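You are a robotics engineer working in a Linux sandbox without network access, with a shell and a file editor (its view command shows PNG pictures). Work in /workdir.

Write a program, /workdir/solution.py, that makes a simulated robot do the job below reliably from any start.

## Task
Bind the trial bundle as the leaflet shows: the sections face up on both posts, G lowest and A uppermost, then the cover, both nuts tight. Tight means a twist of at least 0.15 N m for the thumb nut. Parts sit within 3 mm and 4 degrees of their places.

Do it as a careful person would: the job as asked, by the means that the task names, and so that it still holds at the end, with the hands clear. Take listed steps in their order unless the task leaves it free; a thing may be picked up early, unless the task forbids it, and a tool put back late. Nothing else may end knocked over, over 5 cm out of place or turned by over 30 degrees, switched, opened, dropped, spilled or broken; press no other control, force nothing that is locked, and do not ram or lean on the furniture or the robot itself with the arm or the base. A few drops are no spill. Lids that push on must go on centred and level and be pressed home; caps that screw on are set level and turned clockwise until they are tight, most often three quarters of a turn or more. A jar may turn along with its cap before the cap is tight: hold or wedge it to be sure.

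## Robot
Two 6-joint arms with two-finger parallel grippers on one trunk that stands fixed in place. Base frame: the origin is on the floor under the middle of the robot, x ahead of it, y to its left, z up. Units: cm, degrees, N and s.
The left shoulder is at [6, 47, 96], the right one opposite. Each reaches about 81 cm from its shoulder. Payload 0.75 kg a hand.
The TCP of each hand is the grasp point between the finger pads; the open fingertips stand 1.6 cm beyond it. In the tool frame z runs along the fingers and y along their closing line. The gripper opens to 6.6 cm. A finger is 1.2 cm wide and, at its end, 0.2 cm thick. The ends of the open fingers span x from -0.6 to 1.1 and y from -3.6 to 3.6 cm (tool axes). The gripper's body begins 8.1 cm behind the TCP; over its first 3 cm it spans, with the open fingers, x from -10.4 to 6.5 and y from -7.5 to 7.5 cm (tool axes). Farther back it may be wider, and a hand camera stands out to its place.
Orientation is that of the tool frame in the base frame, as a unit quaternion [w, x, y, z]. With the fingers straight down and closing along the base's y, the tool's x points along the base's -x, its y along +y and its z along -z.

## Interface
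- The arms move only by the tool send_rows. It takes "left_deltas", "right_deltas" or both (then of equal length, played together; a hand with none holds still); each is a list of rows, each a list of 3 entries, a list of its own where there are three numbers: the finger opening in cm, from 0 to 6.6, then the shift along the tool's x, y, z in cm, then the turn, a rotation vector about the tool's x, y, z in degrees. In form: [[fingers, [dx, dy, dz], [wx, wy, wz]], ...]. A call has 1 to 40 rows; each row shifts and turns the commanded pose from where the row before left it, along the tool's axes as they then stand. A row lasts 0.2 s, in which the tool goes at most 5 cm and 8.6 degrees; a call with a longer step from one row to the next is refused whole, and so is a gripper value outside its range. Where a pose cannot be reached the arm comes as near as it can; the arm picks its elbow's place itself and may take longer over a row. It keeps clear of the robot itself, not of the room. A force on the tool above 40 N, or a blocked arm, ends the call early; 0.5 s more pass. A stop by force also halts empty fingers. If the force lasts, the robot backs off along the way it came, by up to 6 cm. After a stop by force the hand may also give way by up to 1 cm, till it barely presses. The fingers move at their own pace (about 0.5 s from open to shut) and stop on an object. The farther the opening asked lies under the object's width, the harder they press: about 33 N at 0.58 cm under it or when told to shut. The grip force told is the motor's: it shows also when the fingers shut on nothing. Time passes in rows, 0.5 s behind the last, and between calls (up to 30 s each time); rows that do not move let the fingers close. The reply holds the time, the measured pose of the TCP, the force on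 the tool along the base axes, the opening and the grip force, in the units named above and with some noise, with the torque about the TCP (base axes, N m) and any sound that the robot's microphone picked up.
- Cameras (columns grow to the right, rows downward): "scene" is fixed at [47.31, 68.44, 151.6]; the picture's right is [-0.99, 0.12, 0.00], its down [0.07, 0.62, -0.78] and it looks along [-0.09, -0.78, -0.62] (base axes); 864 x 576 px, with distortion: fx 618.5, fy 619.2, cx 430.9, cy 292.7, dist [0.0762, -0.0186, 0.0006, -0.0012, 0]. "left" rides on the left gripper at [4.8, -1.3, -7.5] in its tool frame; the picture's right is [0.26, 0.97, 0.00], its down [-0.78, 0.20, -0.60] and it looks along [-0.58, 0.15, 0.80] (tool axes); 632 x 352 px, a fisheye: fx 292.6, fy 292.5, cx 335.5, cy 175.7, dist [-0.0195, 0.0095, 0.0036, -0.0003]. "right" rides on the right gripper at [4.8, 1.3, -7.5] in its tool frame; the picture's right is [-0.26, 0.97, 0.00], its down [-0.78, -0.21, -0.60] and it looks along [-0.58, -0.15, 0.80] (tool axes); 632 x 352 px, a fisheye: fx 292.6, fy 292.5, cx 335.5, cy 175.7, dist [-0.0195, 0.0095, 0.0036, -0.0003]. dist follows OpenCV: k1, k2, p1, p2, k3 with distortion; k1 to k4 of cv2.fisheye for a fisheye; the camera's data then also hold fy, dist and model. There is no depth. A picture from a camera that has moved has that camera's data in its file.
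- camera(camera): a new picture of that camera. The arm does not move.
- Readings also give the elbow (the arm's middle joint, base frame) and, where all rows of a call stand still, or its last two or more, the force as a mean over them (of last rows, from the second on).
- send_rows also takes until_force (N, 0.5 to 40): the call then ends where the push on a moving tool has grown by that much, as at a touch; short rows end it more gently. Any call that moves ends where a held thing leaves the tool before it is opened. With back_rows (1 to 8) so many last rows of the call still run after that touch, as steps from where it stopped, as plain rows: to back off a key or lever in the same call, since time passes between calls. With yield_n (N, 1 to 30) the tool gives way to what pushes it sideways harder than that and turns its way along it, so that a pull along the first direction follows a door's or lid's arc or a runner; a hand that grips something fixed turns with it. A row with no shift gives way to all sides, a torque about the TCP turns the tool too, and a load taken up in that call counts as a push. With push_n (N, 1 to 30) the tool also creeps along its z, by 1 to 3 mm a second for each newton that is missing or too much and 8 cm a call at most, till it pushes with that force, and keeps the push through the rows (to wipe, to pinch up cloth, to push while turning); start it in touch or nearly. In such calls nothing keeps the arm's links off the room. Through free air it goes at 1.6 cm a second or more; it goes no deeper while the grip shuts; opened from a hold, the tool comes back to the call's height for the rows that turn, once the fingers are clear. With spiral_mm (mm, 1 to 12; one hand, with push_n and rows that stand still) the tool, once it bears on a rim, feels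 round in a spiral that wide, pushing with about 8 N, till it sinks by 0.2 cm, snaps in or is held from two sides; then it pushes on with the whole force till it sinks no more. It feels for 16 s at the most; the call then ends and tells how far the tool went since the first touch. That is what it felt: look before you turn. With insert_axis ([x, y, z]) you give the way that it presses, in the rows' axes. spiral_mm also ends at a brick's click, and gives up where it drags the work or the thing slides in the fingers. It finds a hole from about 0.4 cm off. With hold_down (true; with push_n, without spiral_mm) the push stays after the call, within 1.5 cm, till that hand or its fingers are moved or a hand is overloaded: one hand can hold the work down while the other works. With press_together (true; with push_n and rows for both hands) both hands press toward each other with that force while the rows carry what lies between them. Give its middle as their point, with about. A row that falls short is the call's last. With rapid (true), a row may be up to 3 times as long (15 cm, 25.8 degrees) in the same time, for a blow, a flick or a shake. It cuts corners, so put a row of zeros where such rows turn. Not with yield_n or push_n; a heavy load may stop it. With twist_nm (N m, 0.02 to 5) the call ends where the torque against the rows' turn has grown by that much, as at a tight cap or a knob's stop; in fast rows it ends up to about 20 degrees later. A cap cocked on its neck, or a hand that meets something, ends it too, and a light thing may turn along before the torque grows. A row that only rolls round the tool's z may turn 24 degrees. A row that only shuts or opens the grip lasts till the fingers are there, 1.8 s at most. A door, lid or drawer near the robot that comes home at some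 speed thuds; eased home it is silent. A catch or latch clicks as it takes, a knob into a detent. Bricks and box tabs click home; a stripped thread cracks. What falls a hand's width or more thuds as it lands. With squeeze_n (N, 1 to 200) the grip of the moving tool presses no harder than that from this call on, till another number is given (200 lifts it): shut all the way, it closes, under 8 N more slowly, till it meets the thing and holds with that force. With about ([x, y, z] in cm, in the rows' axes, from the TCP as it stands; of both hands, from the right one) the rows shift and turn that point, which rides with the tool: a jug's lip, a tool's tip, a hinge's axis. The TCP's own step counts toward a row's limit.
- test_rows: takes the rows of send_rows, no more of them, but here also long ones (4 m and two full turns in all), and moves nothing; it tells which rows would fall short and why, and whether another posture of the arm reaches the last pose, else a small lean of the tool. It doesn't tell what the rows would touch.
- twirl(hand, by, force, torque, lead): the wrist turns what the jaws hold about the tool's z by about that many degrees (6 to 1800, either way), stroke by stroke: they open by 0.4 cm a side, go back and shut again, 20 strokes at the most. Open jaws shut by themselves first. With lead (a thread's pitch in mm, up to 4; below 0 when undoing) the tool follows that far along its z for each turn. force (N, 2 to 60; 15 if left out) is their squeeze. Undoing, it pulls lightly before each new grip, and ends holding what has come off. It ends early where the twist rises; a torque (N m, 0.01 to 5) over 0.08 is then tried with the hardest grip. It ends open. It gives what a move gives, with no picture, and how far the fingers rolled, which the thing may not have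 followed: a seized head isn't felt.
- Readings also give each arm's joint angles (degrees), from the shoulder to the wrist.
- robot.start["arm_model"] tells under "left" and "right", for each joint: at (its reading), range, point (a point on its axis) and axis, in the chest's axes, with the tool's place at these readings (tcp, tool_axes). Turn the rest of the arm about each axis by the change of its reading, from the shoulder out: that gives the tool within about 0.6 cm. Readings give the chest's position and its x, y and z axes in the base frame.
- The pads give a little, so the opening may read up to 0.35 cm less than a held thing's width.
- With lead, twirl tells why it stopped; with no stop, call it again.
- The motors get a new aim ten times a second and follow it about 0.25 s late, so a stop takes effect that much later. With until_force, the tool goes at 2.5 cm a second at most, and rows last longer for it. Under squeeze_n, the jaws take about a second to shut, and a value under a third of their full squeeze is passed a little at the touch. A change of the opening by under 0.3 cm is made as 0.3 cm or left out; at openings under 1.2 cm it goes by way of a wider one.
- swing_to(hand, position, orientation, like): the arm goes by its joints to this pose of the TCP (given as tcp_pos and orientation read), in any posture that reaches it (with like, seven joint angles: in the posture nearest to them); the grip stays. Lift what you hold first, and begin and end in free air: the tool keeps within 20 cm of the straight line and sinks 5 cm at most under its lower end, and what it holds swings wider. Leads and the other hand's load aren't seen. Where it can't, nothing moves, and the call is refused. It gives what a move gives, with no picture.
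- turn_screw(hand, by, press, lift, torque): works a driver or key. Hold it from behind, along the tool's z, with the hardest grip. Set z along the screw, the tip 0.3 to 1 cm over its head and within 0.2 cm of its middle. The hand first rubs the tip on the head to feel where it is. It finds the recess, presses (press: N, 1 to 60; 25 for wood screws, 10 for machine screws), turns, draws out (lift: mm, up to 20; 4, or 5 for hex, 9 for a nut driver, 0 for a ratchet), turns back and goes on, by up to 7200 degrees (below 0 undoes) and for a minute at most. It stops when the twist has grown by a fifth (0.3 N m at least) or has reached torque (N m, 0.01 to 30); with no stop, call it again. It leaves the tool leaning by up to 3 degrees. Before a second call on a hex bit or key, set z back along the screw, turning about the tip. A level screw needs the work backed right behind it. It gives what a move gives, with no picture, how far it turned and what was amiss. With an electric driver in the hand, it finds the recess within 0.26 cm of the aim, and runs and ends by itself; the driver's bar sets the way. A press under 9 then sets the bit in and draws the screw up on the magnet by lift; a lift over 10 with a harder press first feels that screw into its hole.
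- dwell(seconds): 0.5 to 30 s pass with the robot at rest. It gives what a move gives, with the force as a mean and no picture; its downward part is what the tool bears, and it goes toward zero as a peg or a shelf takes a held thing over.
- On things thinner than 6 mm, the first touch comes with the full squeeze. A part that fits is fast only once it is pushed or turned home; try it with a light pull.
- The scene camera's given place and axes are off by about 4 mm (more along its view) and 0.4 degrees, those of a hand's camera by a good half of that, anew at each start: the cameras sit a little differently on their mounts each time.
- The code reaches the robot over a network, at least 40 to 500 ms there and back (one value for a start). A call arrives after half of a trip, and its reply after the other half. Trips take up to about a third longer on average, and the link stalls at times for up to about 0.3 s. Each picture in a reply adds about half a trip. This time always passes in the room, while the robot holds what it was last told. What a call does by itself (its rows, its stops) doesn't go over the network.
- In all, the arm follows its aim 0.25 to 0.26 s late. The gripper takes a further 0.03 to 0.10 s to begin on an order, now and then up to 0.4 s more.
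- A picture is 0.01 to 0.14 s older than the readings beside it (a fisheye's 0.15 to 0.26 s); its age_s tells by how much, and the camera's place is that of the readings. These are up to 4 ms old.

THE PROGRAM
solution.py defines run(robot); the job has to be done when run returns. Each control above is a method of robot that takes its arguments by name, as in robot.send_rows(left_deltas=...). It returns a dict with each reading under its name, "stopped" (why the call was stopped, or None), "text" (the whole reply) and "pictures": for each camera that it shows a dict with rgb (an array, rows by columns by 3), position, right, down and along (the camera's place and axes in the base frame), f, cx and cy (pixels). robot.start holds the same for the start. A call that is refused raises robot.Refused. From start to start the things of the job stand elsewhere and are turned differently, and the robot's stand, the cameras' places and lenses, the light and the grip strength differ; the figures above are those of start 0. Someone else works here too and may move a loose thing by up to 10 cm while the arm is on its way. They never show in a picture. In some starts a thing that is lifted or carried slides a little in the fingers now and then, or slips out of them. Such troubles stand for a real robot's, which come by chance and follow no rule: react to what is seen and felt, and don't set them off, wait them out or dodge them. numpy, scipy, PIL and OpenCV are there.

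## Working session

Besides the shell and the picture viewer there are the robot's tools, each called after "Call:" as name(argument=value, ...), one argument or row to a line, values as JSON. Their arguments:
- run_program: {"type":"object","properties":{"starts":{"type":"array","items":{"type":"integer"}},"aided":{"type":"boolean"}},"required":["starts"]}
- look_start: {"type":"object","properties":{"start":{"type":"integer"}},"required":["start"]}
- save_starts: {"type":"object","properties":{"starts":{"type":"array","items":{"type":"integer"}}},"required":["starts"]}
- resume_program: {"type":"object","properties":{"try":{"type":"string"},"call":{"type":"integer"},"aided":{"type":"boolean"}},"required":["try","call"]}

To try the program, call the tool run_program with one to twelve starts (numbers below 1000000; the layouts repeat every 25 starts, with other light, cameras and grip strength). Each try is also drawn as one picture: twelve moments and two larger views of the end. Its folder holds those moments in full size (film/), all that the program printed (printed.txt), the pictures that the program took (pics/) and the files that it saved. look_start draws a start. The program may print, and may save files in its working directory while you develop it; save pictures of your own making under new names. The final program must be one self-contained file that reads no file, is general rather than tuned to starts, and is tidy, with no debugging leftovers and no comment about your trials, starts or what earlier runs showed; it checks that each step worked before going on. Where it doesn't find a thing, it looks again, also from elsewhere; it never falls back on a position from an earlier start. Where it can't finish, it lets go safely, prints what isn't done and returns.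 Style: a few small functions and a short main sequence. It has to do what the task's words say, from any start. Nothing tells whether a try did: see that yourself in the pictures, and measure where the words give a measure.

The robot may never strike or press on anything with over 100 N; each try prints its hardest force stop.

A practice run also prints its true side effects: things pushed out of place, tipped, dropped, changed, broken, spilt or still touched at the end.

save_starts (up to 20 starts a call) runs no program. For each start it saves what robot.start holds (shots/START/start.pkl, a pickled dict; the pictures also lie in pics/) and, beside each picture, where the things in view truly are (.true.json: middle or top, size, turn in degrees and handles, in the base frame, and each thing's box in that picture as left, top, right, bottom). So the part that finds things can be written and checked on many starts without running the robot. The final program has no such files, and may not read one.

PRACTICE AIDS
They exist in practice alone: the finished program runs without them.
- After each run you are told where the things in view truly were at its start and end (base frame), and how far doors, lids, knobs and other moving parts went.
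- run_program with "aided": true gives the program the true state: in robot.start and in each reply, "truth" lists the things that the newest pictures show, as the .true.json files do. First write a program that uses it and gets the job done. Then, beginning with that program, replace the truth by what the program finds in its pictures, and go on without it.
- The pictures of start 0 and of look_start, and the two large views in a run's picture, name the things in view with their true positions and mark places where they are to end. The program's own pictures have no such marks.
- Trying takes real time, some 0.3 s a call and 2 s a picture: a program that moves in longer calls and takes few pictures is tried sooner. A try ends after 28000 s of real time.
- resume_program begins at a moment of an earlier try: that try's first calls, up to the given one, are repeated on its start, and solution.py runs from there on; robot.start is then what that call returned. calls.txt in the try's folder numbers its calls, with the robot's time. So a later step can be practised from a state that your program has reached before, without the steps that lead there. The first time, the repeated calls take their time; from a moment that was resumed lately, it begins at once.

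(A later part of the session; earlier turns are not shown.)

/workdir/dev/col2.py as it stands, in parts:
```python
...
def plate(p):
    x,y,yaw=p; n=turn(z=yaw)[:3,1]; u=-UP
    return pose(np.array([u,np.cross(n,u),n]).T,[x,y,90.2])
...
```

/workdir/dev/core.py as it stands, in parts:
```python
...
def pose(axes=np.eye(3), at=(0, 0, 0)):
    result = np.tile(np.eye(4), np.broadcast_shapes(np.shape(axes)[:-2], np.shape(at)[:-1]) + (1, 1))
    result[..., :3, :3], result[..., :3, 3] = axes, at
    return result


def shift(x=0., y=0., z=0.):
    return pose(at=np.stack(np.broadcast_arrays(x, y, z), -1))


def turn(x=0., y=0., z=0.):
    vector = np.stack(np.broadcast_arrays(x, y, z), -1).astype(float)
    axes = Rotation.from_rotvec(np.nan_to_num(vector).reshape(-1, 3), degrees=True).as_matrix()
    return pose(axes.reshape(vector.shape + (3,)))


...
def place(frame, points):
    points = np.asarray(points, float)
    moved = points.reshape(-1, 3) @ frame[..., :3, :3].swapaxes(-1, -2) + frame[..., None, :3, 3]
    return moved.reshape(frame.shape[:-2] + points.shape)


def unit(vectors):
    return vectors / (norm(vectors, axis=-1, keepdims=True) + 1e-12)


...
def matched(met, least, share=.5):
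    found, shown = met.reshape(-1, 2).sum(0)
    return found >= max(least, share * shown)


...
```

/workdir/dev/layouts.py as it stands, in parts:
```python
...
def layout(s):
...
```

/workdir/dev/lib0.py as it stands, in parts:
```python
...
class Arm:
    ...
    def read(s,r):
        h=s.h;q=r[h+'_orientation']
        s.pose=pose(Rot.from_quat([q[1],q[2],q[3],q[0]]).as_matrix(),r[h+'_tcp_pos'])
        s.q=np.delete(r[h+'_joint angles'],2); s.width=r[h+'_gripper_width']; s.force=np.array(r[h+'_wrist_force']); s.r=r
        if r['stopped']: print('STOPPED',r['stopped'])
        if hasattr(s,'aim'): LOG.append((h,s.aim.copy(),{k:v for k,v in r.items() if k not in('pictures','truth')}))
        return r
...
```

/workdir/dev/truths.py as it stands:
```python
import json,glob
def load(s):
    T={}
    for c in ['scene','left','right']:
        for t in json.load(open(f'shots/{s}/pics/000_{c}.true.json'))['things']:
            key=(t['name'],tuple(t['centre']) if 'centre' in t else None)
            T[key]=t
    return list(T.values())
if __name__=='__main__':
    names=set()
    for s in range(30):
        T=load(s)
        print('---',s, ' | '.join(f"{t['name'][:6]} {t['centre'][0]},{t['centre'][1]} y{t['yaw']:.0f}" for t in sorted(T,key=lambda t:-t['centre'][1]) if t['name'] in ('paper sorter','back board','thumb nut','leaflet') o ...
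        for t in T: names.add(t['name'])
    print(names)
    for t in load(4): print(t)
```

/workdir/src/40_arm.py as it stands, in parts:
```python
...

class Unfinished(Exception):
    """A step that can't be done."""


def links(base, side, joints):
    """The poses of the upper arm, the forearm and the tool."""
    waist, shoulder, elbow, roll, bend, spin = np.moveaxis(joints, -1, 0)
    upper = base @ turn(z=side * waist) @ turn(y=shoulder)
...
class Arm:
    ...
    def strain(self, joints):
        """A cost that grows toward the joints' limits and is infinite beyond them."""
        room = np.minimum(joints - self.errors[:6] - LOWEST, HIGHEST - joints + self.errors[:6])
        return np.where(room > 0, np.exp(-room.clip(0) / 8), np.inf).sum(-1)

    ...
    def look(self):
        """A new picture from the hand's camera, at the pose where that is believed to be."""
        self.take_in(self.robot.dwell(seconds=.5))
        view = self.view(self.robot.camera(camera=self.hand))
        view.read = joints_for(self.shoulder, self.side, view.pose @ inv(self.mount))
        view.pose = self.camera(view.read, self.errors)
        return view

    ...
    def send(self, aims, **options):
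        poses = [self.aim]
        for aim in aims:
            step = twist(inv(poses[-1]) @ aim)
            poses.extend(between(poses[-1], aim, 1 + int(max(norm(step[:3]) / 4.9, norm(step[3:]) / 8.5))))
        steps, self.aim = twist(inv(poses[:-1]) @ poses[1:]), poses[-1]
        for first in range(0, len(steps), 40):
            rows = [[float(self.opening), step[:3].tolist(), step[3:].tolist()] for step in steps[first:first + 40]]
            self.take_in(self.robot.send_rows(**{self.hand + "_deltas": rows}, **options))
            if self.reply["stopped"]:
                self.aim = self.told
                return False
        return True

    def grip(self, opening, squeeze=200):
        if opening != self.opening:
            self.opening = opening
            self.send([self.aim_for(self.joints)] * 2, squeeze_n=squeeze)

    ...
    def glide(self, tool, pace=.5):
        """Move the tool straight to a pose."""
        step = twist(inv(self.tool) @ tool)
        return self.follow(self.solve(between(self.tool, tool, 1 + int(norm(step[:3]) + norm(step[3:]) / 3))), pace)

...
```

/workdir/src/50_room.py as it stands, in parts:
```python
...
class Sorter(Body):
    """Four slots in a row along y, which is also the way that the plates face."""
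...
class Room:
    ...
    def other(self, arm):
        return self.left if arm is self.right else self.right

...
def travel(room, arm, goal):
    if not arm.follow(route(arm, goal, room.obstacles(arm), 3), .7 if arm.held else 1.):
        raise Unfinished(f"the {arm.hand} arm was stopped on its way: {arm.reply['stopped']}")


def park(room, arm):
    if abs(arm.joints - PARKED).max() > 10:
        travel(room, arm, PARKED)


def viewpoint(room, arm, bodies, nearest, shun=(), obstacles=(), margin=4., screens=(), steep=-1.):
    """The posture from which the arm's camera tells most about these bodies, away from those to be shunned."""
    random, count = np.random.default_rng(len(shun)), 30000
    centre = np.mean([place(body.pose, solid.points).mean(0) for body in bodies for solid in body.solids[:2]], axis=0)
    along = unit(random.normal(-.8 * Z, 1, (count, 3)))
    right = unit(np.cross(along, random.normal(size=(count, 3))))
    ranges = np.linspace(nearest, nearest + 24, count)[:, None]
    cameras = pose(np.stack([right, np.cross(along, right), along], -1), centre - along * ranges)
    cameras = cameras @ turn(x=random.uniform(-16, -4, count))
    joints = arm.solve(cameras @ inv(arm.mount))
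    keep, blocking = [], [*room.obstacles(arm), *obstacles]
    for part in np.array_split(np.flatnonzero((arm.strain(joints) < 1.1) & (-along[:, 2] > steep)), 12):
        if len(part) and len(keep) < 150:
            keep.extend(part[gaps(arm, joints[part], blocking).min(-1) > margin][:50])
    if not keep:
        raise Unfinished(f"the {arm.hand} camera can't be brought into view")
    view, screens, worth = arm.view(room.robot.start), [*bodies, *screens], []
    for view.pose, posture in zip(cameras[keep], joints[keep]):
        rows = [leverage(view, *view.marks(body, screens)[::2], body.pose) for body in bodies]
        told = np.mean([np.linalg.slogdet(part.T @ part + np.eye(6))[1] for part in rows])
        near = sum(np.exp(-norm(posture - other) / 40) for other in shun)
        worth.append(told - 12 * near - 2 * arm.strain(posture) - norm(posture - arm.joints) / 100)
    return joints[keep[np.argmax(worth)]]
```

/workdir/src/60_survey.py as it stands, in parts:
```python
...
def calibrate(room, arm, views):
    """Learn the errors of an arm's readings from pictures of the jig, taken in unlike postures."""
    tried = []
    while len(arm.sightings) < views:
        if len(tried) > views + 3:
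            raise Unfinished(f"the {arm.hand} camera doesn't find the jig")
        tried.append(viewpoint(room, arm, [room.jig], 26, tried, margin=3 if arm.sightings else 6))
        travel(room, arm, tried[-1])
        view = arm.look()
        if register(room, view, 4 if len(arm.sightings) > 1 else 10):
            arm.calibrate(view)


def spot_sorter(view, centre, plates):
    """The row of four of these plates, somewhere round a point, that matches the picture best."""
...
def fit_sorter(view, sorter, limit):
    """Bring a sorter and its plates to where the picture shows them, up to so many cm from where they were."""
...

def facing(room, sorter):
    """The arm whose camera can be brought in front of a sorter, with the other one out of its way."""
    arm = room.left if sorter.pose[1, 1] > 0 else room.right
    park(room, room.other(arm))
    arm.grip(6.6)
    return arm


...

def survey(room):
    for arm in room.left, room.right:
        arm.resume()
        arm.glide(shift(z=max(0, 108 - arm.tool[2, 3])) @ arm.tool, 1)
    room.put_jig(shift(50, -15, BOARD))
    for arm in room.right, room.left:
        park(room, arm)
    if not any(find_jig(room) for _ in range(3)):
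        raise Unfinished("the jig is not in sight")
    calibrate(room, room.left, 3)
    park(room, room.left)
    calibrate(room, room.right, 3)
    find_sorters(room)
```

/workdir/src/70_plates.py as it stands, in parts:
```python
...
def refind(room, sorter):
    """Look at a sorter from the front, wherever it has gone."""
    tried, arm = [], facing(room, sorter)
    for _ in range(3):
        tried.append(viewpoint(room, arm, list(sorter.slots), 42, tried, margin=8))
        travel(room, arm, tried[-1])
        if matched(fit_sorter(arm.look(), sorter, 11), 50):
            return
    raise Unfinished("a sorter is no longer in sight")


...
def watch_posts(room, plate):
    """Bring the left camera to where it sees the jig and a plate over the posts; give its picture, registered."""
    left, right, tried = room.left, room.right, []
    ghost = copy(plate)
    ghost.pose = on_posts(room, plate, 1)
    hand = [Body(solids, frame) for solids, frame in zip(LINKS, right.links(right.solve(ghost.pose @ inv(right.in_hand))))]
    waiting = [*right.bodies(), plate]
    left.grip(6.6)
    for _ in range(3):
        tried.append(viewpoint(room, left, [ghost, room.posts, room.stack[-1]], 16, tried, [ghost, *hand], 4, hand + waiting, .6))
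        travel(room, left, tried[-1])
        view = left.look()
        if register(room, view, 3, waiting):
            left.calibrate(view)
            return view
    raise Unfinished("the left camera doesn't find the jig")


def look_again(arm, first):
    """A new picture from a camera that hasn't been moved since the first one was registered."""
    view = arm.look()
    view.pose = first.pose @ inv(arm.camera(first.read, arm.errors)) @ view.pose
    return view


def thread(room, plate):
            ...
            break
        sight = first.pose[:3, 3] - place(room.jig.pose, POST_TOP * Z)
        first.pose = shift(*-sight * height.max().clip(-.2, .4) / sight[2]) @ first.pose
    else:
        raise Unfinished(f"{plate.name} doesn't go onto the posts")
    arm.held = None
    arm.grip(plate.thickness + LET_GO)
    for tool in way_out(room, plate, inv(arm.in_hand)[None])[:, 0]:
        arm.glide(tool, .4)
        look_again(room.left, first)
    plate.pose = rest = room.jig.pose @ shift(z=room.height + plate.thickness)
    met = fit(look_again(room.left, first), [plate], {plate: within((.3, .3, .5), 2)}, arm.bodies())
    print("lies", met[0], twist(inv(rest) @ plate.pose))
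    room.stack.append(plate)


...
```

```bash
cd /workdir && cat > dev/rep.py <<'E'
import re,ast,numpy as np
from scipy.spatial.transform import Rotation as R
def replies(path):
    out=[]
    for blk in open(path).read().split('\n#'):
        L=blk.lstrip('#').split('\n'); d={'head':L[0],'extra':[]}
        for l in L[1:]:
            k,_,v=l.partition(': ')
            try: d[k]=ast.literal_eval(v)
            except Exception: d['extra'].append(l)
        out.append(d)
    return out
def axes(d,h='right'):
    w,*x=d[h+'_orientation']; return R.from_quat([*x,w]).as_matrix()
E
cd dev && python -c "
from rep import *
np.set_printoptions(precision=2,suppress=True)
for p in '024','025':
  for d in replies(f'../runs/{p}_start2/replies.txt'):
    if 'right_torque' in d and d['right_grasp_force']>5 and d['right_gripper_width']<2.5 or 'twist' in d['head']:
        t=np.array(d['right_torque']); print(d['head'][:70].replace('send_rows','').replace('right_deltas',''), d['right_joint angles'][-1], 'Tz',t[2],'tool',axes(d).T@t, d['right_gripper_width'], [e[:50] for e in d['extra'] if e])
" | cut -c1-220 | tail -75
```

```text
491 send<follow<run  {'': 24, 'twist_nm': 0.12} 87.1 Tz 0.1 tool [-0.18 -0.04 -0.06] 2.05 []
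496 send<grip<run  {'': 2, 'squeeze_n': 200} -84.4 Tz -0.01 tool [ 0.06 -0.03 -0.01] 2.2 []
497 send<follow<run  {'': 24, 'twist_nm': 0.12} 87.3 Tz 0.08 tool [-0.33  0.01 -0.01] 2.2 []
502 send<grip<run  {'': 2, 'squeeze_n': 200} -83.9 Tz 0.09 tool [-0.22  0.12 -0.02] 2.05 []
503 send<follow<run  {'': 24, 'twist_nm': 0.12} 87.1 Tz 0.08 tool [-0.29  0.11 -0.01] 2.05 []
508 send<grip<run  {'': 2, 'squeeze_n': 200} -83.9 Tz 0.03 tool [ 0.01 -0.09 -0.03] 2.18 []
509 send<follow<run  {'': 24, 'twist_nm': 0.12} 87.1 Tz 0.07 tool [-0.33  0.08  0.  ] 2.05 []
514 send<grip<run  {'': 2, 'squeeze_n': 200} -84.1 Tz 0.01 tool [ 0.11  0.02 -0.05] 2.2 []
515 send<follow<run  {'': 24, 'twist_nm': 0.12} 87.3 Tz 0.05 tool [-0.33  0.04  0.02] 2.2 []
520 send<grip<run  {'': 2, 'squeeze_n': 200} -84.3 Tz -0.07 tool [ 0.35 -0.13 -0.05] 2.06 []
521 send<follow<run  {'': 24, 'twist_nm': 0.12} 87.2 Tz 0.1 tool [-0.41 -0.05 -0.01] 2.05 []
526 send<grip<run  {'': 2, 'squeeze_n': 200} -83.9 Tz -0.05 tool [ 0.18 -0.06 -0.01] 2.18 []
527 send<follow<run  {'': 24, 'twist_nm': 0.12} 87.3 Tz 0.09 tool [-0.34  0.04 -0.01] 2.05 []
532 send<grip<run  {'': 2, 'squeeze_n': 200} -84.2 Tz 0.08 tool [-0.22  0.12 -0.01] 2.2 []
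533 send<follow<run  {'': 24, 'twist_nm': 0.12} 87.2 Tz 0.1 tool [-0.34 -0.02 -0.03] 2.2 []
538 send<grip<run  {'': 2, 'squeeze_n': 200} -84.1 Tz 0.09 tool [-0.27 -0.01  0.  ] 2.06 []
539 send<follow<run  {'': 24, 'twist_nm': 0.12} 87.0 Tz 0.11 tool [-0.23 -0.05 -0.06] 2.05 []
544 send<grip<run  {'': 2, 'squeeze_n': 200} -84.0 Tz -0.05 tool [ 0.16 -0.05 -0.  ] 2.18 []
545 send<follow<run  {'': 5} -70.4 Tz 0.08 tool [-0.06 -0.06 -0.06] 2.18 []
546 run<<module><_run_code dwell {'seconds': 0.5} -70.4 Tz 0.05 tool [-0.05 -0.03 -0.04] 2.18 []
548 send<follow<run  {'': 5} -55.2 Tz 0.04 tool [-0.23  0.11  0.04] 2.18 []
549 run<<module><_run_code dwell {'seconds': 0.5} -55.1 Tz 0.1 tool [-0.24  0.04 -0.02] 2.18 []
551 send<follow<run  {'': 5} -38.8 Tz 0.07 tool [-0.13  0.11 -0.02] 2.18 []
552 run<<module><_run_code dwell {'seconds': 0.5} -38.7 Tz 0.05 tool [-0.11  0.09 -0.01] 2.18 []
554 send<follow<run  {'': 5} -21.0 Tz 0.06 tool [-0.11  0.15 -0.02] 2.18 []
555 run<<module><_run_code dwell {'seconds': 0.5} -20.9 Tz 0.08 tool [-0.11  0.12 -0.04] 2.18 []
557 send<follow<run  {'': 5} -1.1 Tz 0.01 tool [-0.13  0.24  0.04] 2.08 []
558 run<<module><_run_code dwell {'seconds': 0.5} -1.0 Tz -0.03 tool [-0.06  0.2   0.06] 2.06 []
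560 send<follow<run  {'': 5} 17.2 Tz 0.05 tool [-0.04 -0.02 -0.04] 2.05 []
561 run<<module><_run_code dwell {'seconds': 0.5} 17.5 Tz 0.05 tool [ 0.01 -0.1  -0.06] 2.05 []
563 send<follow<run  {'': 5} 35.7 Tz 0.07 tool [-0.29 -0.22 -0.01] 2.05 []
564 run<<module><_run_code dwell {'seconds': 0.5} 35.8 Tz 0.06 tool [-0.25 -0.23 -0.01] 2.04 []
566 send<follow<run  {'': 5} 52.7 Tz 0.13 tool [-0.43 -0.16 -0.04] 2.04 []
567 run<<module><_run_code dwell {'seconds': 0.5} 52.8 Tz 0.04 tool [-0.25 -0.11  0.01] 2.04 []
569 send<follow<run  {'': 5} 68.3 Tz 0.14 tool [-0.39 -0.12 -0.06] 2.04 []
570 run<<module><_run_code dwell {'seconds': 0.5} 68.4 Tz 0.11 tool [-0.28 -0.12 -0.05] 2.04 []
572 send<follow<run  {'': 5} 82.6 Tz 0.18 tool [-0.38  0.02 -0.1 ] 2.04 []
573 run<<module><_run_code dwell {'seconds': 0.5} 82.8 Tz 0.11 tool [-0.25 -0.   -0.06] 2.04 []
579 send<grip<run  {'': 2, 'squeeze_n': 200} -84.0 Tz -0.01 tool [ 0.03 -0.09 -0.  ] 2.18 []
580 send<follow<run  {'': 5} -70.4 Tz 0.14 tool [-0.23  0.03 -0.07] 2.06 []
581 run<<module><_run_code dwell {'seconds': 0.5} -70.2 Tz 0.1 tool [-0.12  0.   -0.06] 2.05 []
583 send<follow<run  {'': 5} -55.5 Tz 0.11 tool [-0.23  0.21 -0.03] 2.05 []
584 run<<module><_run_code dwell {'seconds': 0.5} -55.5 Tz 0.15 tool [-0.09  0.14 -0.12] 2.05 []
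586 send<follow<run  {'': 5} -39.1 Tz 0.19 tool [-0.3   0.15 -0.09] 2.05 []
587 run<<module><_run_code dwell {'seconds': 0.5} -38.8 Tz 0.09 tool [-0.17  0.11 -0.03] 2.04 []
589 send<follow<run  {'': 5} -21.4 Tz 0.2 tool [-0.19  0.19 -0.14] 2.04 []
590 run<<module><_run_code dwell {'seconds': 0.5} -20.6 Tz 0.09 tool [-0.21 -0.08 -0.03] 2.04 []
592 send<follow<run  {'': 5} -1.8 Tz 0.16 tool [-0.24  0.17 -0.09] 2.04 []
593 run<<module><_run_code dwell {'seconds': 0.5} -1.5 Tz 0.07 tool [-0.12  0.21 -0.03] 2.04 []
595 send<follow<run  {'': 5} 16.9 Tz 0.21 tool [-0.22 -0.24 -0.17] 2.05 []
596 run<<module><_run_code dwell {'seconds': 0.5} 17.3 Tz 0.1 tool [-0.13 -0.24 -0.08] 2.05 []
598 send<follow<run  {'': 5} 35.4 Tz 0.24 tool [-0.35 -0.17 -0.17] 2.05 []
599 run<<module><_run_code dwell {'seconds': 0.5} 35.8 Tz 0.11 tool [-0.14 -0.13 -0.09] 2.05 []
601 send<follow<run  {'': 5} 52.2 Tz 0.27 tool [-0.37 -0.13 -0.19] 2.06 []
602 run<<module><_run_code dwell {'seconds': 0.5} 52.5 Tz 0.15 tool [-0.18 -0.11 -0.12] 2.06 []
604 send<follow<run  {'': 5} 67.7 Tz 0.29 tool [-0.42  0.04 -0.2 ] 2.12 []
605 run<<module><_run_code dwell {'seconds': 0.5} 68.1 Tz 0.14 tool [-0.24  0.03 -0.09] 2.14 []
607 send<follow<run  {'': 5} 83.0 Tz 0.06 tool [-0.18  0.04 -0.02] 0.0 ['stopped in row 5 (right hand): the held thing left']
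608 run<<module><_run_code dwell {'seconds': 0.5} 83.0 Tz 0.02 tool [-0.14  0.02  0.01] 0.0 []
575 resume<run<<module> swing_to {'hand': 'right', 'position': [59.524 82.7 Tz -0.08 tool [ 0.3  -0.16  0.01] 2.04 []
582 send<grip<run  {'': 2, 'squeeze_n': 200} -84.3 Tz -0.05 tool [ 0.16 -0.07 -0.  ] 2.18 []
583 send<follow<run  {'': 40, 'twist_nm': 0.06} -82.0 Tz -0.2 tool [ 0.25 -0.13  0.12] 2.18 ['stopped in row 3 (right hand): the torque grew by ']
595 send<grip<run  {'': 2, 'squeeze_n': 200} -84.1 Tz -0.01 tool [-0.08  0.09  0.04] 2.18 []
596 send<follow<run  {'': 40, 'twist_nm': 0.1} -4.9 Tz -0.11 tool [ 0.04 -0.17  0.09] 2.05 ['stopped in row 29 (right hand): the torque grew by']
602 send<grip<run  {'': 2, 'squeeze_n': 200} -83.4 Tz 0.03 tool [-0.18  0.06  0.03] 2.2 []
603 send<follow<run  {'': 40, 'twist_nm': 0.1} -25.4 Tz -0.17 tool [ 0.09 -0.18  0.14] 2.05 ['stopped in row 23 (right hand): the torque grew by']
609 send<grip<run  {'': 2, 'squeeze_n': 200} -84.6 Tz -0.15 tool [0.24 0.05 0.07] 2.14 []
610 send<follow<run  {'': 40, 'twist_nm': 0.14} -76.5 Tz -0.23 tool [ 0.33 -0.19  0.13] 2.04 ['stopped in row 5 (right hand): the torque grew by ']
616 send<grip<run  {'': 2, 'squeeze_n': 200} -84.0 Tz -0.04 tool [-0.08 -0.01  0.07] 2.14 []
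617 send<follow<run  {'': 40, 'twist_nm': 0.18} -74.9 Tz -0.12 tool [ 0.17 -0.1   0.07] 2.04 ['stopped in row 5 (right hand): the torque grew by ']
623 send<grip<run  {'': 2, 'squeeze_n': 200} -84.7 Tz -0.13 tool [0.28 0.06 0.04] 2.14 []
624 send<follow<run  {'': 40, 'twist_nm': 0.18} -74.7 Tz -0.17 tool [ 0.26 -0.18  0.09] 2.05 ['stopped in row 5 (right hand): the torque grew by ']
630 send<grip<run  {'': 2, 'squeeze_n': 200} -83.9 Tz 0.01 tool [-0.19 -0.01  0.06] 2.15 []
631 send<follow<run  {'': 40, 'twist_nm': 0.22} 32.5 Tz 0.16 tool [-0.26  0.03 -0.1 ] 2.0 []
632 send<follow<run  {'': 20, 'twist_nm': 0.22} 70.8 Tz -0.02 tool [-0.06  0.06  0.04] 0.0 ['stopped in row 14 (right hand): the held thing lef']
```

```bash
cd /workdir && ls runs/014_start4/*.jpg runs/014_start2/fit0[0-6]*.jpg; grep -h "torque grew" runs/025_start2/replies.txt; cat dev/mont.py dev/d2.py dev/layouts.py; cd dev; python -c "
from layouts import layout
import numpy as np
for s in range(25):
    L=layout(s); j=np.array(L['jig'][:2])+[6.2,0]
    o=[]
    for ks in('EAGC','VDBF'):
        c=np.mean([L['plates'][k] for k in ks],0); o.append((np.round(c[:2]-j).tolist(),round(L['plates'][ks[0]][2])))
    print(s,j,o,np.round(np.array(L['nuts'])-j).tolist())
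"
```

```text
runs/014_start2/fit007_find_jig.jpg
runs/014_start2/fit010_register.jpg
runs/014_start2/fit013_register.jpg
runs/014_start2/fit016_register.jpg
runs/014_start2/fit020_register.jpg
runs/014_start2/fit023_register.jpg
runs/014_start2/fit026_register.jpg
runs/014_start2/fit029_fit_sorter.jpg
runs/014_start2/fit033_fit_sorter.jpg
runs/014_start2/fit036_fit_sorter.jpg
runs/014_start2/fit049_see_held.jpg
runs/014_start2/fit065_register.jpg
runs/014_start2/fit068_see_held.jpg
runs/014_start4/fit007_find_jig.jpg
runs/014_start4/fit010_register.jpg
runs/014_start4/fit013_register.jpg
runs/014_start4/fit016_register.jpg
runs/014_start4/fit020_register.jpg
runs/014_start4/fit023_register.jpg
runs/014_start4/fit026_register.jpg
runs/014_start4/fit029_fit_sorter.jpg
runs/014_start4/fit032_fit_sorter.jpg
runs/014_start4/fit036_fit_sorter.jpg
runs/014_start4/fit040_fit_sorter.jpg
runs/014_start4/fit043_fit_sorter.jpg
runs/014_start4/fit046_fit_sorter.jpg
runs/014_start4/fit049_fit_sorter.jpg
runs/014_start4/fit052_fit_sorter.jpg
runs/014_start4/fit055_fit_sorter.jpg
stopped in row 3 (right hand): the torque grew by the amount asked; the commanded pose is now the measured one
stopped in row 29 (right hand): the torque grew by the amount asked; the commanded pose is now the measured one
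stopped in row 23 (right hand): the torque grew by the amount asked; the commanded pose is now the measured one
stopped in row 5 (right hand): the torque grew by the amount asked; the commanded pose is now the measured one
stopped in row 5 (right hand): the torque grew by the amount asked; the commanded pose is now the measured one
stopped in row 5 (right hand): the torque grew by the amount asked; the commanded pose is now the measured one
import sys, cv2, numpy as np
def mont(files,out,cols=2,scale=1.0,rot=False,label=True):
    ims=[]
    for f in files:
        im=cv2.imread(f) if isinstance(f,str) else f
        if rot: im=im[::-1,::-1].copy()
        if scale!=1: im=cv2.resize(im,None,fx=scale,fy=scale,interpolation=cv2.INTER_CUBIC if scale>1 else cv2.INTER_AREA)
        if isinstance(f,str) and label: cv2.putText(im,f.split('/')[-1],(5,18),0,0.55,(0,255,255),1)
        ims.append(im)
    H=max(i.shape[0] for i in ims); W=max(i.shape[1] for i in ims)
    ims=[cv2.copyMakeBorder(i,0,H-i.shape[0],0,W-i.shape[1],0) for i in ims]
    while len(ims)%cols: ims.append(np.zeros_like(ims[0]))
    cv2.imwrite(out,np.vstack([np.hstack(ims[i:i+cols]) for i in range(0,len(ims),cols)]))
if __name__=='__main__':
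    mont(sys.argv[5:],sys.argv[1],int(sys.argv[2]),float(sys.argv[3]),sys.argv[4]=='1')
import sys; sys.path.insert(0,'/workdir/dev')
from core import *
import core, pickle, glob
from cam import loadpic
from mont import mont
np.set_printoptions(precision=2,suppress=True,linewidth=200)
def overlay(view,shown,others=(),scale=2,reach=2,crop=None,wire=(),gamma=1):
    im=cv2.resize(view.lens['rgb'][:,:,::-1],None,fx=scale,fy=scale,interpolation=cv2.INTER_CUBIC)
    if gamma!=1: im=(255*(im/255)**gamma).astype(np.uint8)
    for b in shown:
        pts,n,miss,w=crossings(view,b,[*shown,*others],reach)
        if not len(pts): continue
        px=view.project(pts)
        for p,nn,m,ww in zip(px,n,miss,w):
            c=(0,255,0) if ww>0 and abs(m)<1.2 else (0,0,255)
            cv2.circle(im,tuple(np.round(((p+.5)*scale-.5)*16).astype(int)),14,c,-1,cv2.LINE_AA,4)
    for b in wire:
        for s in b.solids:
            px=(view.project(place(b.pose,s.points))+.5)*scale-.5
            cv2.polylines(im,[cv2.convexHull(px.astype(np.int32))],True,(255,255,0),1)
    if crop is not None:
        c=((view.project(np.array([crop[0]]))[0])*scale).astype(int); h=crop[1]
        im=cv2.copyMakeBorder(im,h,h,h,h,0); c=np.clip(c,0,np.array(im.shape[1::-1])-2*h); im=im[c[1]:c[1]+2*h,c[0]:c[0]+2*h]
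    return im
class Fake:
    def __init__(s,n): s.start=pickle.load(open(f'/workdir/shots/{n}/start.pkl','rb'))
import sys; sys.path.insert(0,'/workdir/dev')
import os; os.chdir('/workdir')
from truths import load
JIG={0:(53.5,-10),11:(53.5,-20),13:(48.5,-10),20:(38.5,-15),22:(43.5,-20),23:(48.5,-15)}
LET={'costs':'G','exhibits':'F','letters':'E','reports':'D','statements':'C','orders':'B','pleadings':'A','front':'V'}
def layout(s):
    T=load(s); d={'nuts':[],'plates':{}}
    for t in T:
        n=t['name'].split()[0]
        if n in LET: d['plates'][LET[n]]=(t['centre'][0],t['centre'][1],t['yaw'])
        if n=='back': d['jig']=tuple(t['centre'][:2])
        if n=='thumb': d['nuts'].append(tuple(t['centre'][:2]))
        if n=='leaflet': d['leaflet']=(t['centre'],t['yaw'],t['size'],t['tilt'])
    if 'jig' not in d: d['jig']=JIG[s%25]
    if s==0: d['nuts']=layout(25)['nuts']
    return d
0 [ 59.7 -10. ] [([-18.0, 27.0], -165), ([-5.0, -31.0], -24)] [[-2.0, -15.0], [-22.0, -13.0]]
1 [ 54.7 -25. ] [([-15.0, 31.0], -153), ([-13.0, -33.0], -18)] [[-16.0, 9.0], [-17.0, -6.0]]
2 [ 59.7 -20. ] [([-15.0, 31.0], -164), ([-19.0, -24.0], -11)] [[-19.0, 14.0], [-19.0, -1.0]]
3 [ 54.7 -15. ] [([-6.0, 33.0], 158), ([-12.0, -26.0], 30)] [[-23.0, -6.0], [-10.0, 15.0]]
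4 [ 49.7 -20. ] [([-7.0, 27.0], -145), ([-2.0, -32.0], -35)] [[-18.0, 8.0], [-20.0, -5.0]]
5 [ 54.7 -25. ] [([-12.0, 32.0], -157), ([-15.0, -32.0], 34)] [[-22.0, 12.0], [-17.0, -14.0]]
6 [ 54.7 -25. ] [([-16.0, 31.0], -149), ([-4.0, -26.0], -2)] [[-17.0, 1.0], [-17.0, -11.0]]
7 [ 49.7 -25. ] [([-1.0, 30.0], 167), ([-10.0, -31.0], -15)] [[-16.0, -14.0], [-9.0, -15.0]]
8 [ 54.7 -15. ] [([-7.0, 29.0], 178), ([-14.0, -30.0], -10)] [[-19.0, -3.0], [-23.0, 11.0]]
9 [ 59.7 -20. ] [([-12.0, 32.0], -179), ([-20.0, -30.0], -7)] [[-2.0, 17.0], [-25.0, -3.0]]
10 [ 49.7 -20. ] [([-1.0, 31.0], 175), ([-6.0, -32.0], -31)] [[-19.0, 10.0], [1.0, -16.0]]
11 [ 59.7 -20. ] [([-18.0, 27.0], -178), ([1.0, -31.0], 19)] [[-16.0, 5.0], [-16.0, 13.0]]
12 [ 44.7 -15. ] [([-2.0, 30.0], -180), ([-6.0, -32.0], 25)] [[-18.0, -12.0], [-26.0, 11.0]]
13 [ 54.7 -10. ] [([-14.0, 31.0], 154), ([-2.0, -32.0], 6)] [[-21.0, 2.0], [-19.0, -13.0]]
14 [ 49.7 -20. ] [([-5.0, 29.0], 147), ([-11.0, -28.0], -20)] [[-15.0, 4.0], [-21.0, -3.0]]
15 [ 49.7 -15. ] [([-3.0, 30.0], -152), ([-6.0, -29.0], -5)] [[-21.0, -3.0], [-16.0, 12.0]]
16 [ 49.7 -20. ] [([-2.0, 31.0], -165), ([2.0, -32.0], -5)] [[-23.0, 0.0], [-20.0, 11.0]]
17 [ 49.7 -20. ] [([-10.0, 29.0], 158), ([-5.0, -29.0], -30)] [[-21.0, 2.0], [-18.0, -3.0]]
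18 [ 54.7 -15. ] [([-18.0, 29.0], 179), ([-12.0, -27.0], -32)] [[-10.0, 16.0], [-23.0, 12.0]]
19 [ 59.7 -20. ] [([-19.0, 30.0], -176), ([-17.0, -29.0], 4)] [[-19.0, 15.0], [1.0, -16.0]]
20 [ 44.7 -15. ] [([-8.0, 31.0], -176), ([1.0, -32.0], 21)] [[-21.0, 4.0], [-7.0, -16.0]]
21 [ 49.7 -20. ] [([-5.0, 32.0], 173), ([0.0, -32.0], -13)] [[-18.0, 6.0], [2.0, -16.0]]
22 [ 49.7 -20. ] [([0.0, 31.0], 171), ([-2.0, -29.0], 37)] [[-8.0, 16.0], [-18.0, 8.0]]
23 [ 54.7 -15. ] [([-11.0, 32.0], -179), ([-7.0, -32.0], 13)] [[-23.0, -10.0], [-18.0, 1.0]]
24 [ 49.7 -20. ] [([-4.0, 28.0], 169), ([-4.0, -31.0], -33)] [[-27.0, -14.0], [-26.0, -9.0]]
```

```bash
cd /workdir && python dev/mont.py view/m.png 3 0.5 0 runs/014_start4/fit029_fit_sorter.jpg runs/014_start4/fit032_fit_sorter.jpg runs/014_start4/fit036_fit_sorter.jpg runs/014_start4/fit040_fit_sorter.jpg runs/014_start2/fit029_fit_sorter.jpg runs/014_start2/fit033_fit_sorter.jpg
```

```text
(no output)
```

View /workdir/view/m.png

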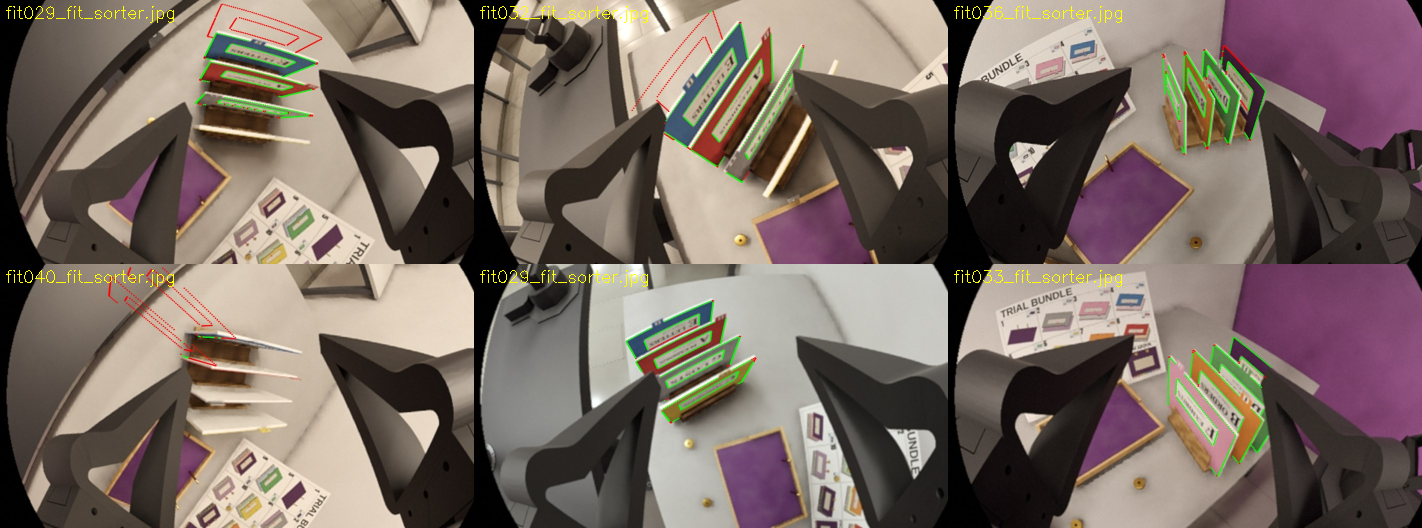

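```bash
cd /workdir/dev && python -c "
from rep import *
np.set_printoptions(precision=2,suppress=True)
for d in replies(f'../runs/024_start2/replies.txt'):
    if 'right_torque' in d and int(d['head'].split()[0])>519 and 'dwell' not in d['head'] and (d['right_grasp_force']>5):
        A=axes(d); p=np.array(d['right_tcp_pos'])+1.05*A[:,2]
        if 'grip' in d['head']: p0=p
        print(d['head'][:24], d['right_joint angles'][-1], p-p0, A.T@(p-p0), round(np.array(d['right_torque'])@A[:,2]/A[2,2],2), d['right_gripper_width'])
"
```

```text
520 send<grip<run send_r -84.3 [0. 0. 0.] [0. 0. 0.] 0.06 2.06
521 send<follow<run send 87.2 [-0.18 -0.31 -0.76] [ 0.   -0.34  0.76] 0.01 2.05
526 send<grip<run send_r -83.9 [0. 0. 0.] [0. 0. 0.] 0.01 2.18
527 send<follow<run send 87.3 [-0.49  0.12 -0.72] [ 0.51 -0.37  0.61] 0.01 2.05
532 send<grip<run send_r -84.2 [0. 0. 0.] [0. 0. 0.] 0.01 2.2
533 send<follow<run send 87.2 [-0.38 -0.06 -0.67] [ 0.3  -0.37  0.61] 0.03 2.2
538 send<grip<run send_r -84.1 [0. 0. 0.] [0. 0. 0.] -0.0 2.06
539 send<follow<run send 87.0 [-0.29 -0.11 -0.76] [ 0.23 -0.32  0.71] 0.07 2.05
544 send<grip<run send_r -84.0 [0. 0. 0.] [0. 0. 0.] 0.0 2.18
545 send<follow<run send -70.4 [ 0.06 -0.05 -0.01] [ 0.04 -0.07 -0.  ] 0.07 2.18
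548 send<follow<run send -55.2 [ 0.12 -0.08 -0.03] [ 0.04 -0.14  0.02] -0.05 2.18
551 send<follow<run send -38.8 [ 0.14 -0.16 -0.08] [ 0.06 -0.21  0.06] 0.02 2.18
554 send<follow<run send -21.0 [ 0.14 -0.23 -0.14] [ 0.06 -0.28  0.11] 0.02 2.18
557 send<follow<run send -1.1 [-0.08 -0.34 -0.26] [ 0.26 -0.3   0.17] -0.05 2.08
560 send<follow<run send 17.2 [-0.19 -0.34 -0.35] [ 0.32 -0.34  0.25] 0.04 2.05
563 send<follow<run send 35.7 [-0.25 -0.3  -0.46] [ 0.31 -0.36  0.37] 0.01 2.05
566 send<follow<run send 52.7 [-0.3  -0.27 -0.54] [ 0.29 -0.39  0.46] 0.04 2.04
569 send<follow<run send 68.3 [-0.34 -0.21 -0.6 ] [ 0.27 -0.41  0.54] 0.06 2.04
572 send<follow<run send 82.6 [-0.31 -0.18 -0.69] [ 0.2  -0.38  0.65] 0.1 2.04
579 send<grip<run send_r -84.0 [0. 0. 0.] [0. 0. 0.] 0.0 2.18
580 send<follow<run send -70.4 [ 0.02 -0.17 -0.03] [ 0.17 -0.04 -0.03] 0.07 2.06
583 send<follow<run send -55.5 [-0.01 -0.24 -0.07] [ 0.23 -0.09 -0.01] 0.03 2.05
586 send<follow<run send -39.1 [-0.05 -0.27 -0.1 ] [ 0.26 -0.13  0.01] 0.1 2.05
589 send<follow<run send -21.4 [-0.13 -0.29 -0.16] [ 0.31 -0.16  0.06] 0.15 2.04
592 send<follow<run send -1.8 [-0.21 -0.24 -0.27] [ 0.35 -0.16  0.17] 0.09 2.04
595 send<follow<run send 16.9 [-0.32 -0.26 -0.36] [ 0.43 -0.23  0.24] 0.18 2.05
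598 send<follow<run send 35.4 [-0.4  -0.2  -0.48] [ 0.48 -0.28  0.36] 0.17 2.05
601 send<follow<run send 52.2 [-0.5  -0.12 -0.55] [ 0.53 -0.33  0.42] 0.2 2.06
604 send<follow<run send 67.7 [-0.65  0.05 -0.64] [ 0.68 -0.37  0.49] 0.21 2.12
607 send<follow<run send 83.0 [-1.27  0.98 -0.71] [ 1.67 -0.41  0.36] 0.02 0.0
```

```bash
cd /workdir
python - <<'E'
import re
p='src/50_room.py'; s=open(p).read()
s=s.replace('''def viewpoint(room, arm, bodies, nearest, shun=(), obstacles=(), margin=4., screens=(), steep=-1.):
    """The posture from which the arm's camera tells most about these bodies, away from those to be shunned."""''','''def viewpoint(room, arm, bodies, nearest, shun=(), obstacles=(), margin=4., screens=(), way=-Z, cone=90):
    """The posture from which the arm's camera tells most about these bodies, away from those to be shunned.
    It looks the given way, give or take so many degrees."""''')
s=s.replace("along = unit(random.normal(-.8 * Z, 1, (count, 3)))","along = unit(random.normal(way, cone / 75, (count, 3)))")
s=s.replace("(arm.strain(joints) < 1.1) & (-along[:, 2] > steep)), 12)","(arm.strain(joints) < 1.1) & (along @ way > np.cos(np.radians(cone)))), 12)")
open(p,'w').write(s)
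p='src/70_plates.py'; s=open(p).read()
s=s.replace("[ghost, *hand], 4, hand + waiting, .6))","[ghost, *hand], 4, hand + waiting, cone=53))")
s=s.replace('''        tried.append(viewpoint(room, arm, list(sorter.slots), 42, tried, margin=8))
        travel(room, arm, tried[-1])
        if matched(fit_sorter(arm.look(), sorter, 11), 50):''','''        if matched(fit_sorter(front_view(room, sorter, 42, tried, 8), sorter, 11), 50):''')
s=s.replace('''    tried, arm = [], facing(room, sorter)
    for _ in range(3):
        if matched(fit_sorter(front''','''    tried = []
    for _ in range(3):
        if matched(fit_sorter(front''')
s=s.replace('''        arm.glide(tool, .4)
        look_again(room.left, first)
''','''        arm.glide(tool, .4)
''')
open(p,'w').write(s)
p='src/60_survey.py'; s=open(p).read()
a=s.index("def facing("); b=s.index("def survey(")
s=s[:a]+'''def front_view(room, sorter, reach, tried, margin=4):
    """A picture of a sorter from its front, by the arm that it faces, in a posture not tried yet."""
    arm = room.left if sorter.pose[1, 1] > 0 else room.right
    park(room, room.other(arm))
    arm.grip(6.6)
    way = unit(-sorter.pose[:3, 1] - Z)
    tried.append(viewpoint(room, arm, list(sorter.slots), reach, tried[-2:], margin=margin, way=way, cone=20))
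    travel(room, arm, tried[-1])
    return arm.look()


def find_sorters(room):
    """Look on either side of the jig till every plate has been found in a sorter."""
    missing, tried = list(room.plates), []
    for x, y in (-8, 30), (-8, -30), (-16, 26), (-16, -26), (0, 26), (0, -26), (-8, 40), (-8, -40):
        centre = place(room.jig.pose, [x, y, TABLE - BOARD])
        if not missing or any(norm(sorter.pose[:3, 3] - centre) < 25 for sorter in room.sorters):
            continue
        sorter = Sorter(shift(*centre) @ turn(z=180 * (y > 0)), missing[:4])
        for reach in 40, 34:
            view = front_view(room, sorter, reach, tried)
            sorter = spot_sorter(view, sorter.pose[:3, 3], missing) or sorter
            if all(matched(met, 25) for met in fit_sorter(view, sorter, 2)):
                room.sorters.append(sorter)
                missing = [plate for plate in missing if plate not in sorter.slots]
                break
    if missing:
        raise Unfinished("not found: " + ", ".join(plate.name for plate in missing))
    room.unseen = []


'''+s[b:]
open(p,'w').write(s)

p='src/40_arm.py'; s=open(p).read()
s=s.replace('''class Unfinished(Exception):
    """A step that can't be done."""
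''','''class Unfinished(Exception):
    """A step that can't be done."""


class Dropped(Unfinished):
    """What a hand carried has left it."""
''')
s=s.replace('''            if self.reply["stopped"]:
                self.aim = self.told
                return False
        return True''','''            if self.reply["stopped"]:
                self.aim = self.told
            if self.held and self.width < self.held_width - .12:
                self.held = None
                raise Dropped(f"the {self.hand} hand has lost its load")
            if self.reply["stopped"]:
                return False
        return True''')
open(p,'w').write(s)
E
grep -n "held" src/*.py | grep -v "see_held" | cut -c1-170; grep -h -B3 -A12 "clasp" runs/014_start2/replies.txt | grep "gripper_width" | head -24 | tr '\n' ' '; grep -h "clasp" -A14 runs/015_start2/replies.txt | grep gripper_width | tr '\n' ' '
```

```text
src/40_arm.py:56:        self.held, self.in_hand, self.opening = None, np.eye(4), 6.6
src/40_arm.py:64:        if self.held:
src/40_arm.py:65:            self.held.pose = self.tool @ self.in_hand
src/40_arm.py:143:            if self.held and self.width < self.held_width - .12:
src/40_arm.py:144:                self.held = None
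src/50_room.py:51:        return [self.table, self.stand, Body([leaflet], self.jig.pose), *other.bodies(), *filter(None, [other.held])]
src/50_room.py:68:            bodies += [*filter(None, [each.held]), *(each.bodies() if each is not arm else [])]
src/50_room.py:75:    load = [place(arm.in_hand, solid.points) for solid in arm.held.solids] if arm.held else []
src/50_room.py:127:    if not arm.follow(route(arm, goal, room.obstacles(arm), 3), .7 if arm.held else 1.):
src/70_plates.py:82:        arm.held, arm.in_hand = plate, inv(arm.tool) @ plate.pose
src/70_plates.py:83:    return arm.held is plate
src/70_plates.py:117:    plate, tool = arm.held, arm.tool
src/70_plates.py:125:    print("held", plate.name, met[0], twist(inv(tool @ arm.in_hand) @ plate.pose))
src/70_plates.py:180:    left.held = None
src/70_plates.py:245:    arm.held = None
src/80_nuts.py:101:    """Take a nut up; tell whether it was still there and is now held."""
src/80_nuts.py:114:        arm.held, arm.in_hand = nut, inv(arm.tool) @ nut.pose
src/80_nuts.py:116:    return arm.held is nut
src/80_nuts.py:122:    if not see_nut(room, view, arm.held, doubt, slips):
src/80_nuts.py:124:    arm.in_hand = inv(arm.tool) @ arm.held.pose
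src/80_nuts.py:139:    """Put the held nut on a post by sight."""
src/80_nuts.py:140:    arm, nut = room.right, room.right.held
src/80_nuts.py:157:    arm.held = None
left_gripper_width: 0.38 left_gripper_width: 0.38 left_gripper_width: 6.59 left_gripper_width: 0.61 left_gripper_width: 0.61 left_gripper_width: 6.6 left_gripper_width: 0.66 left_gripper_width: 0.66 left_gripper_width: 6.56 left_gripper_width: 0.47 left_gripper_width: 0.47 left_gripper_width: 6.58 
```

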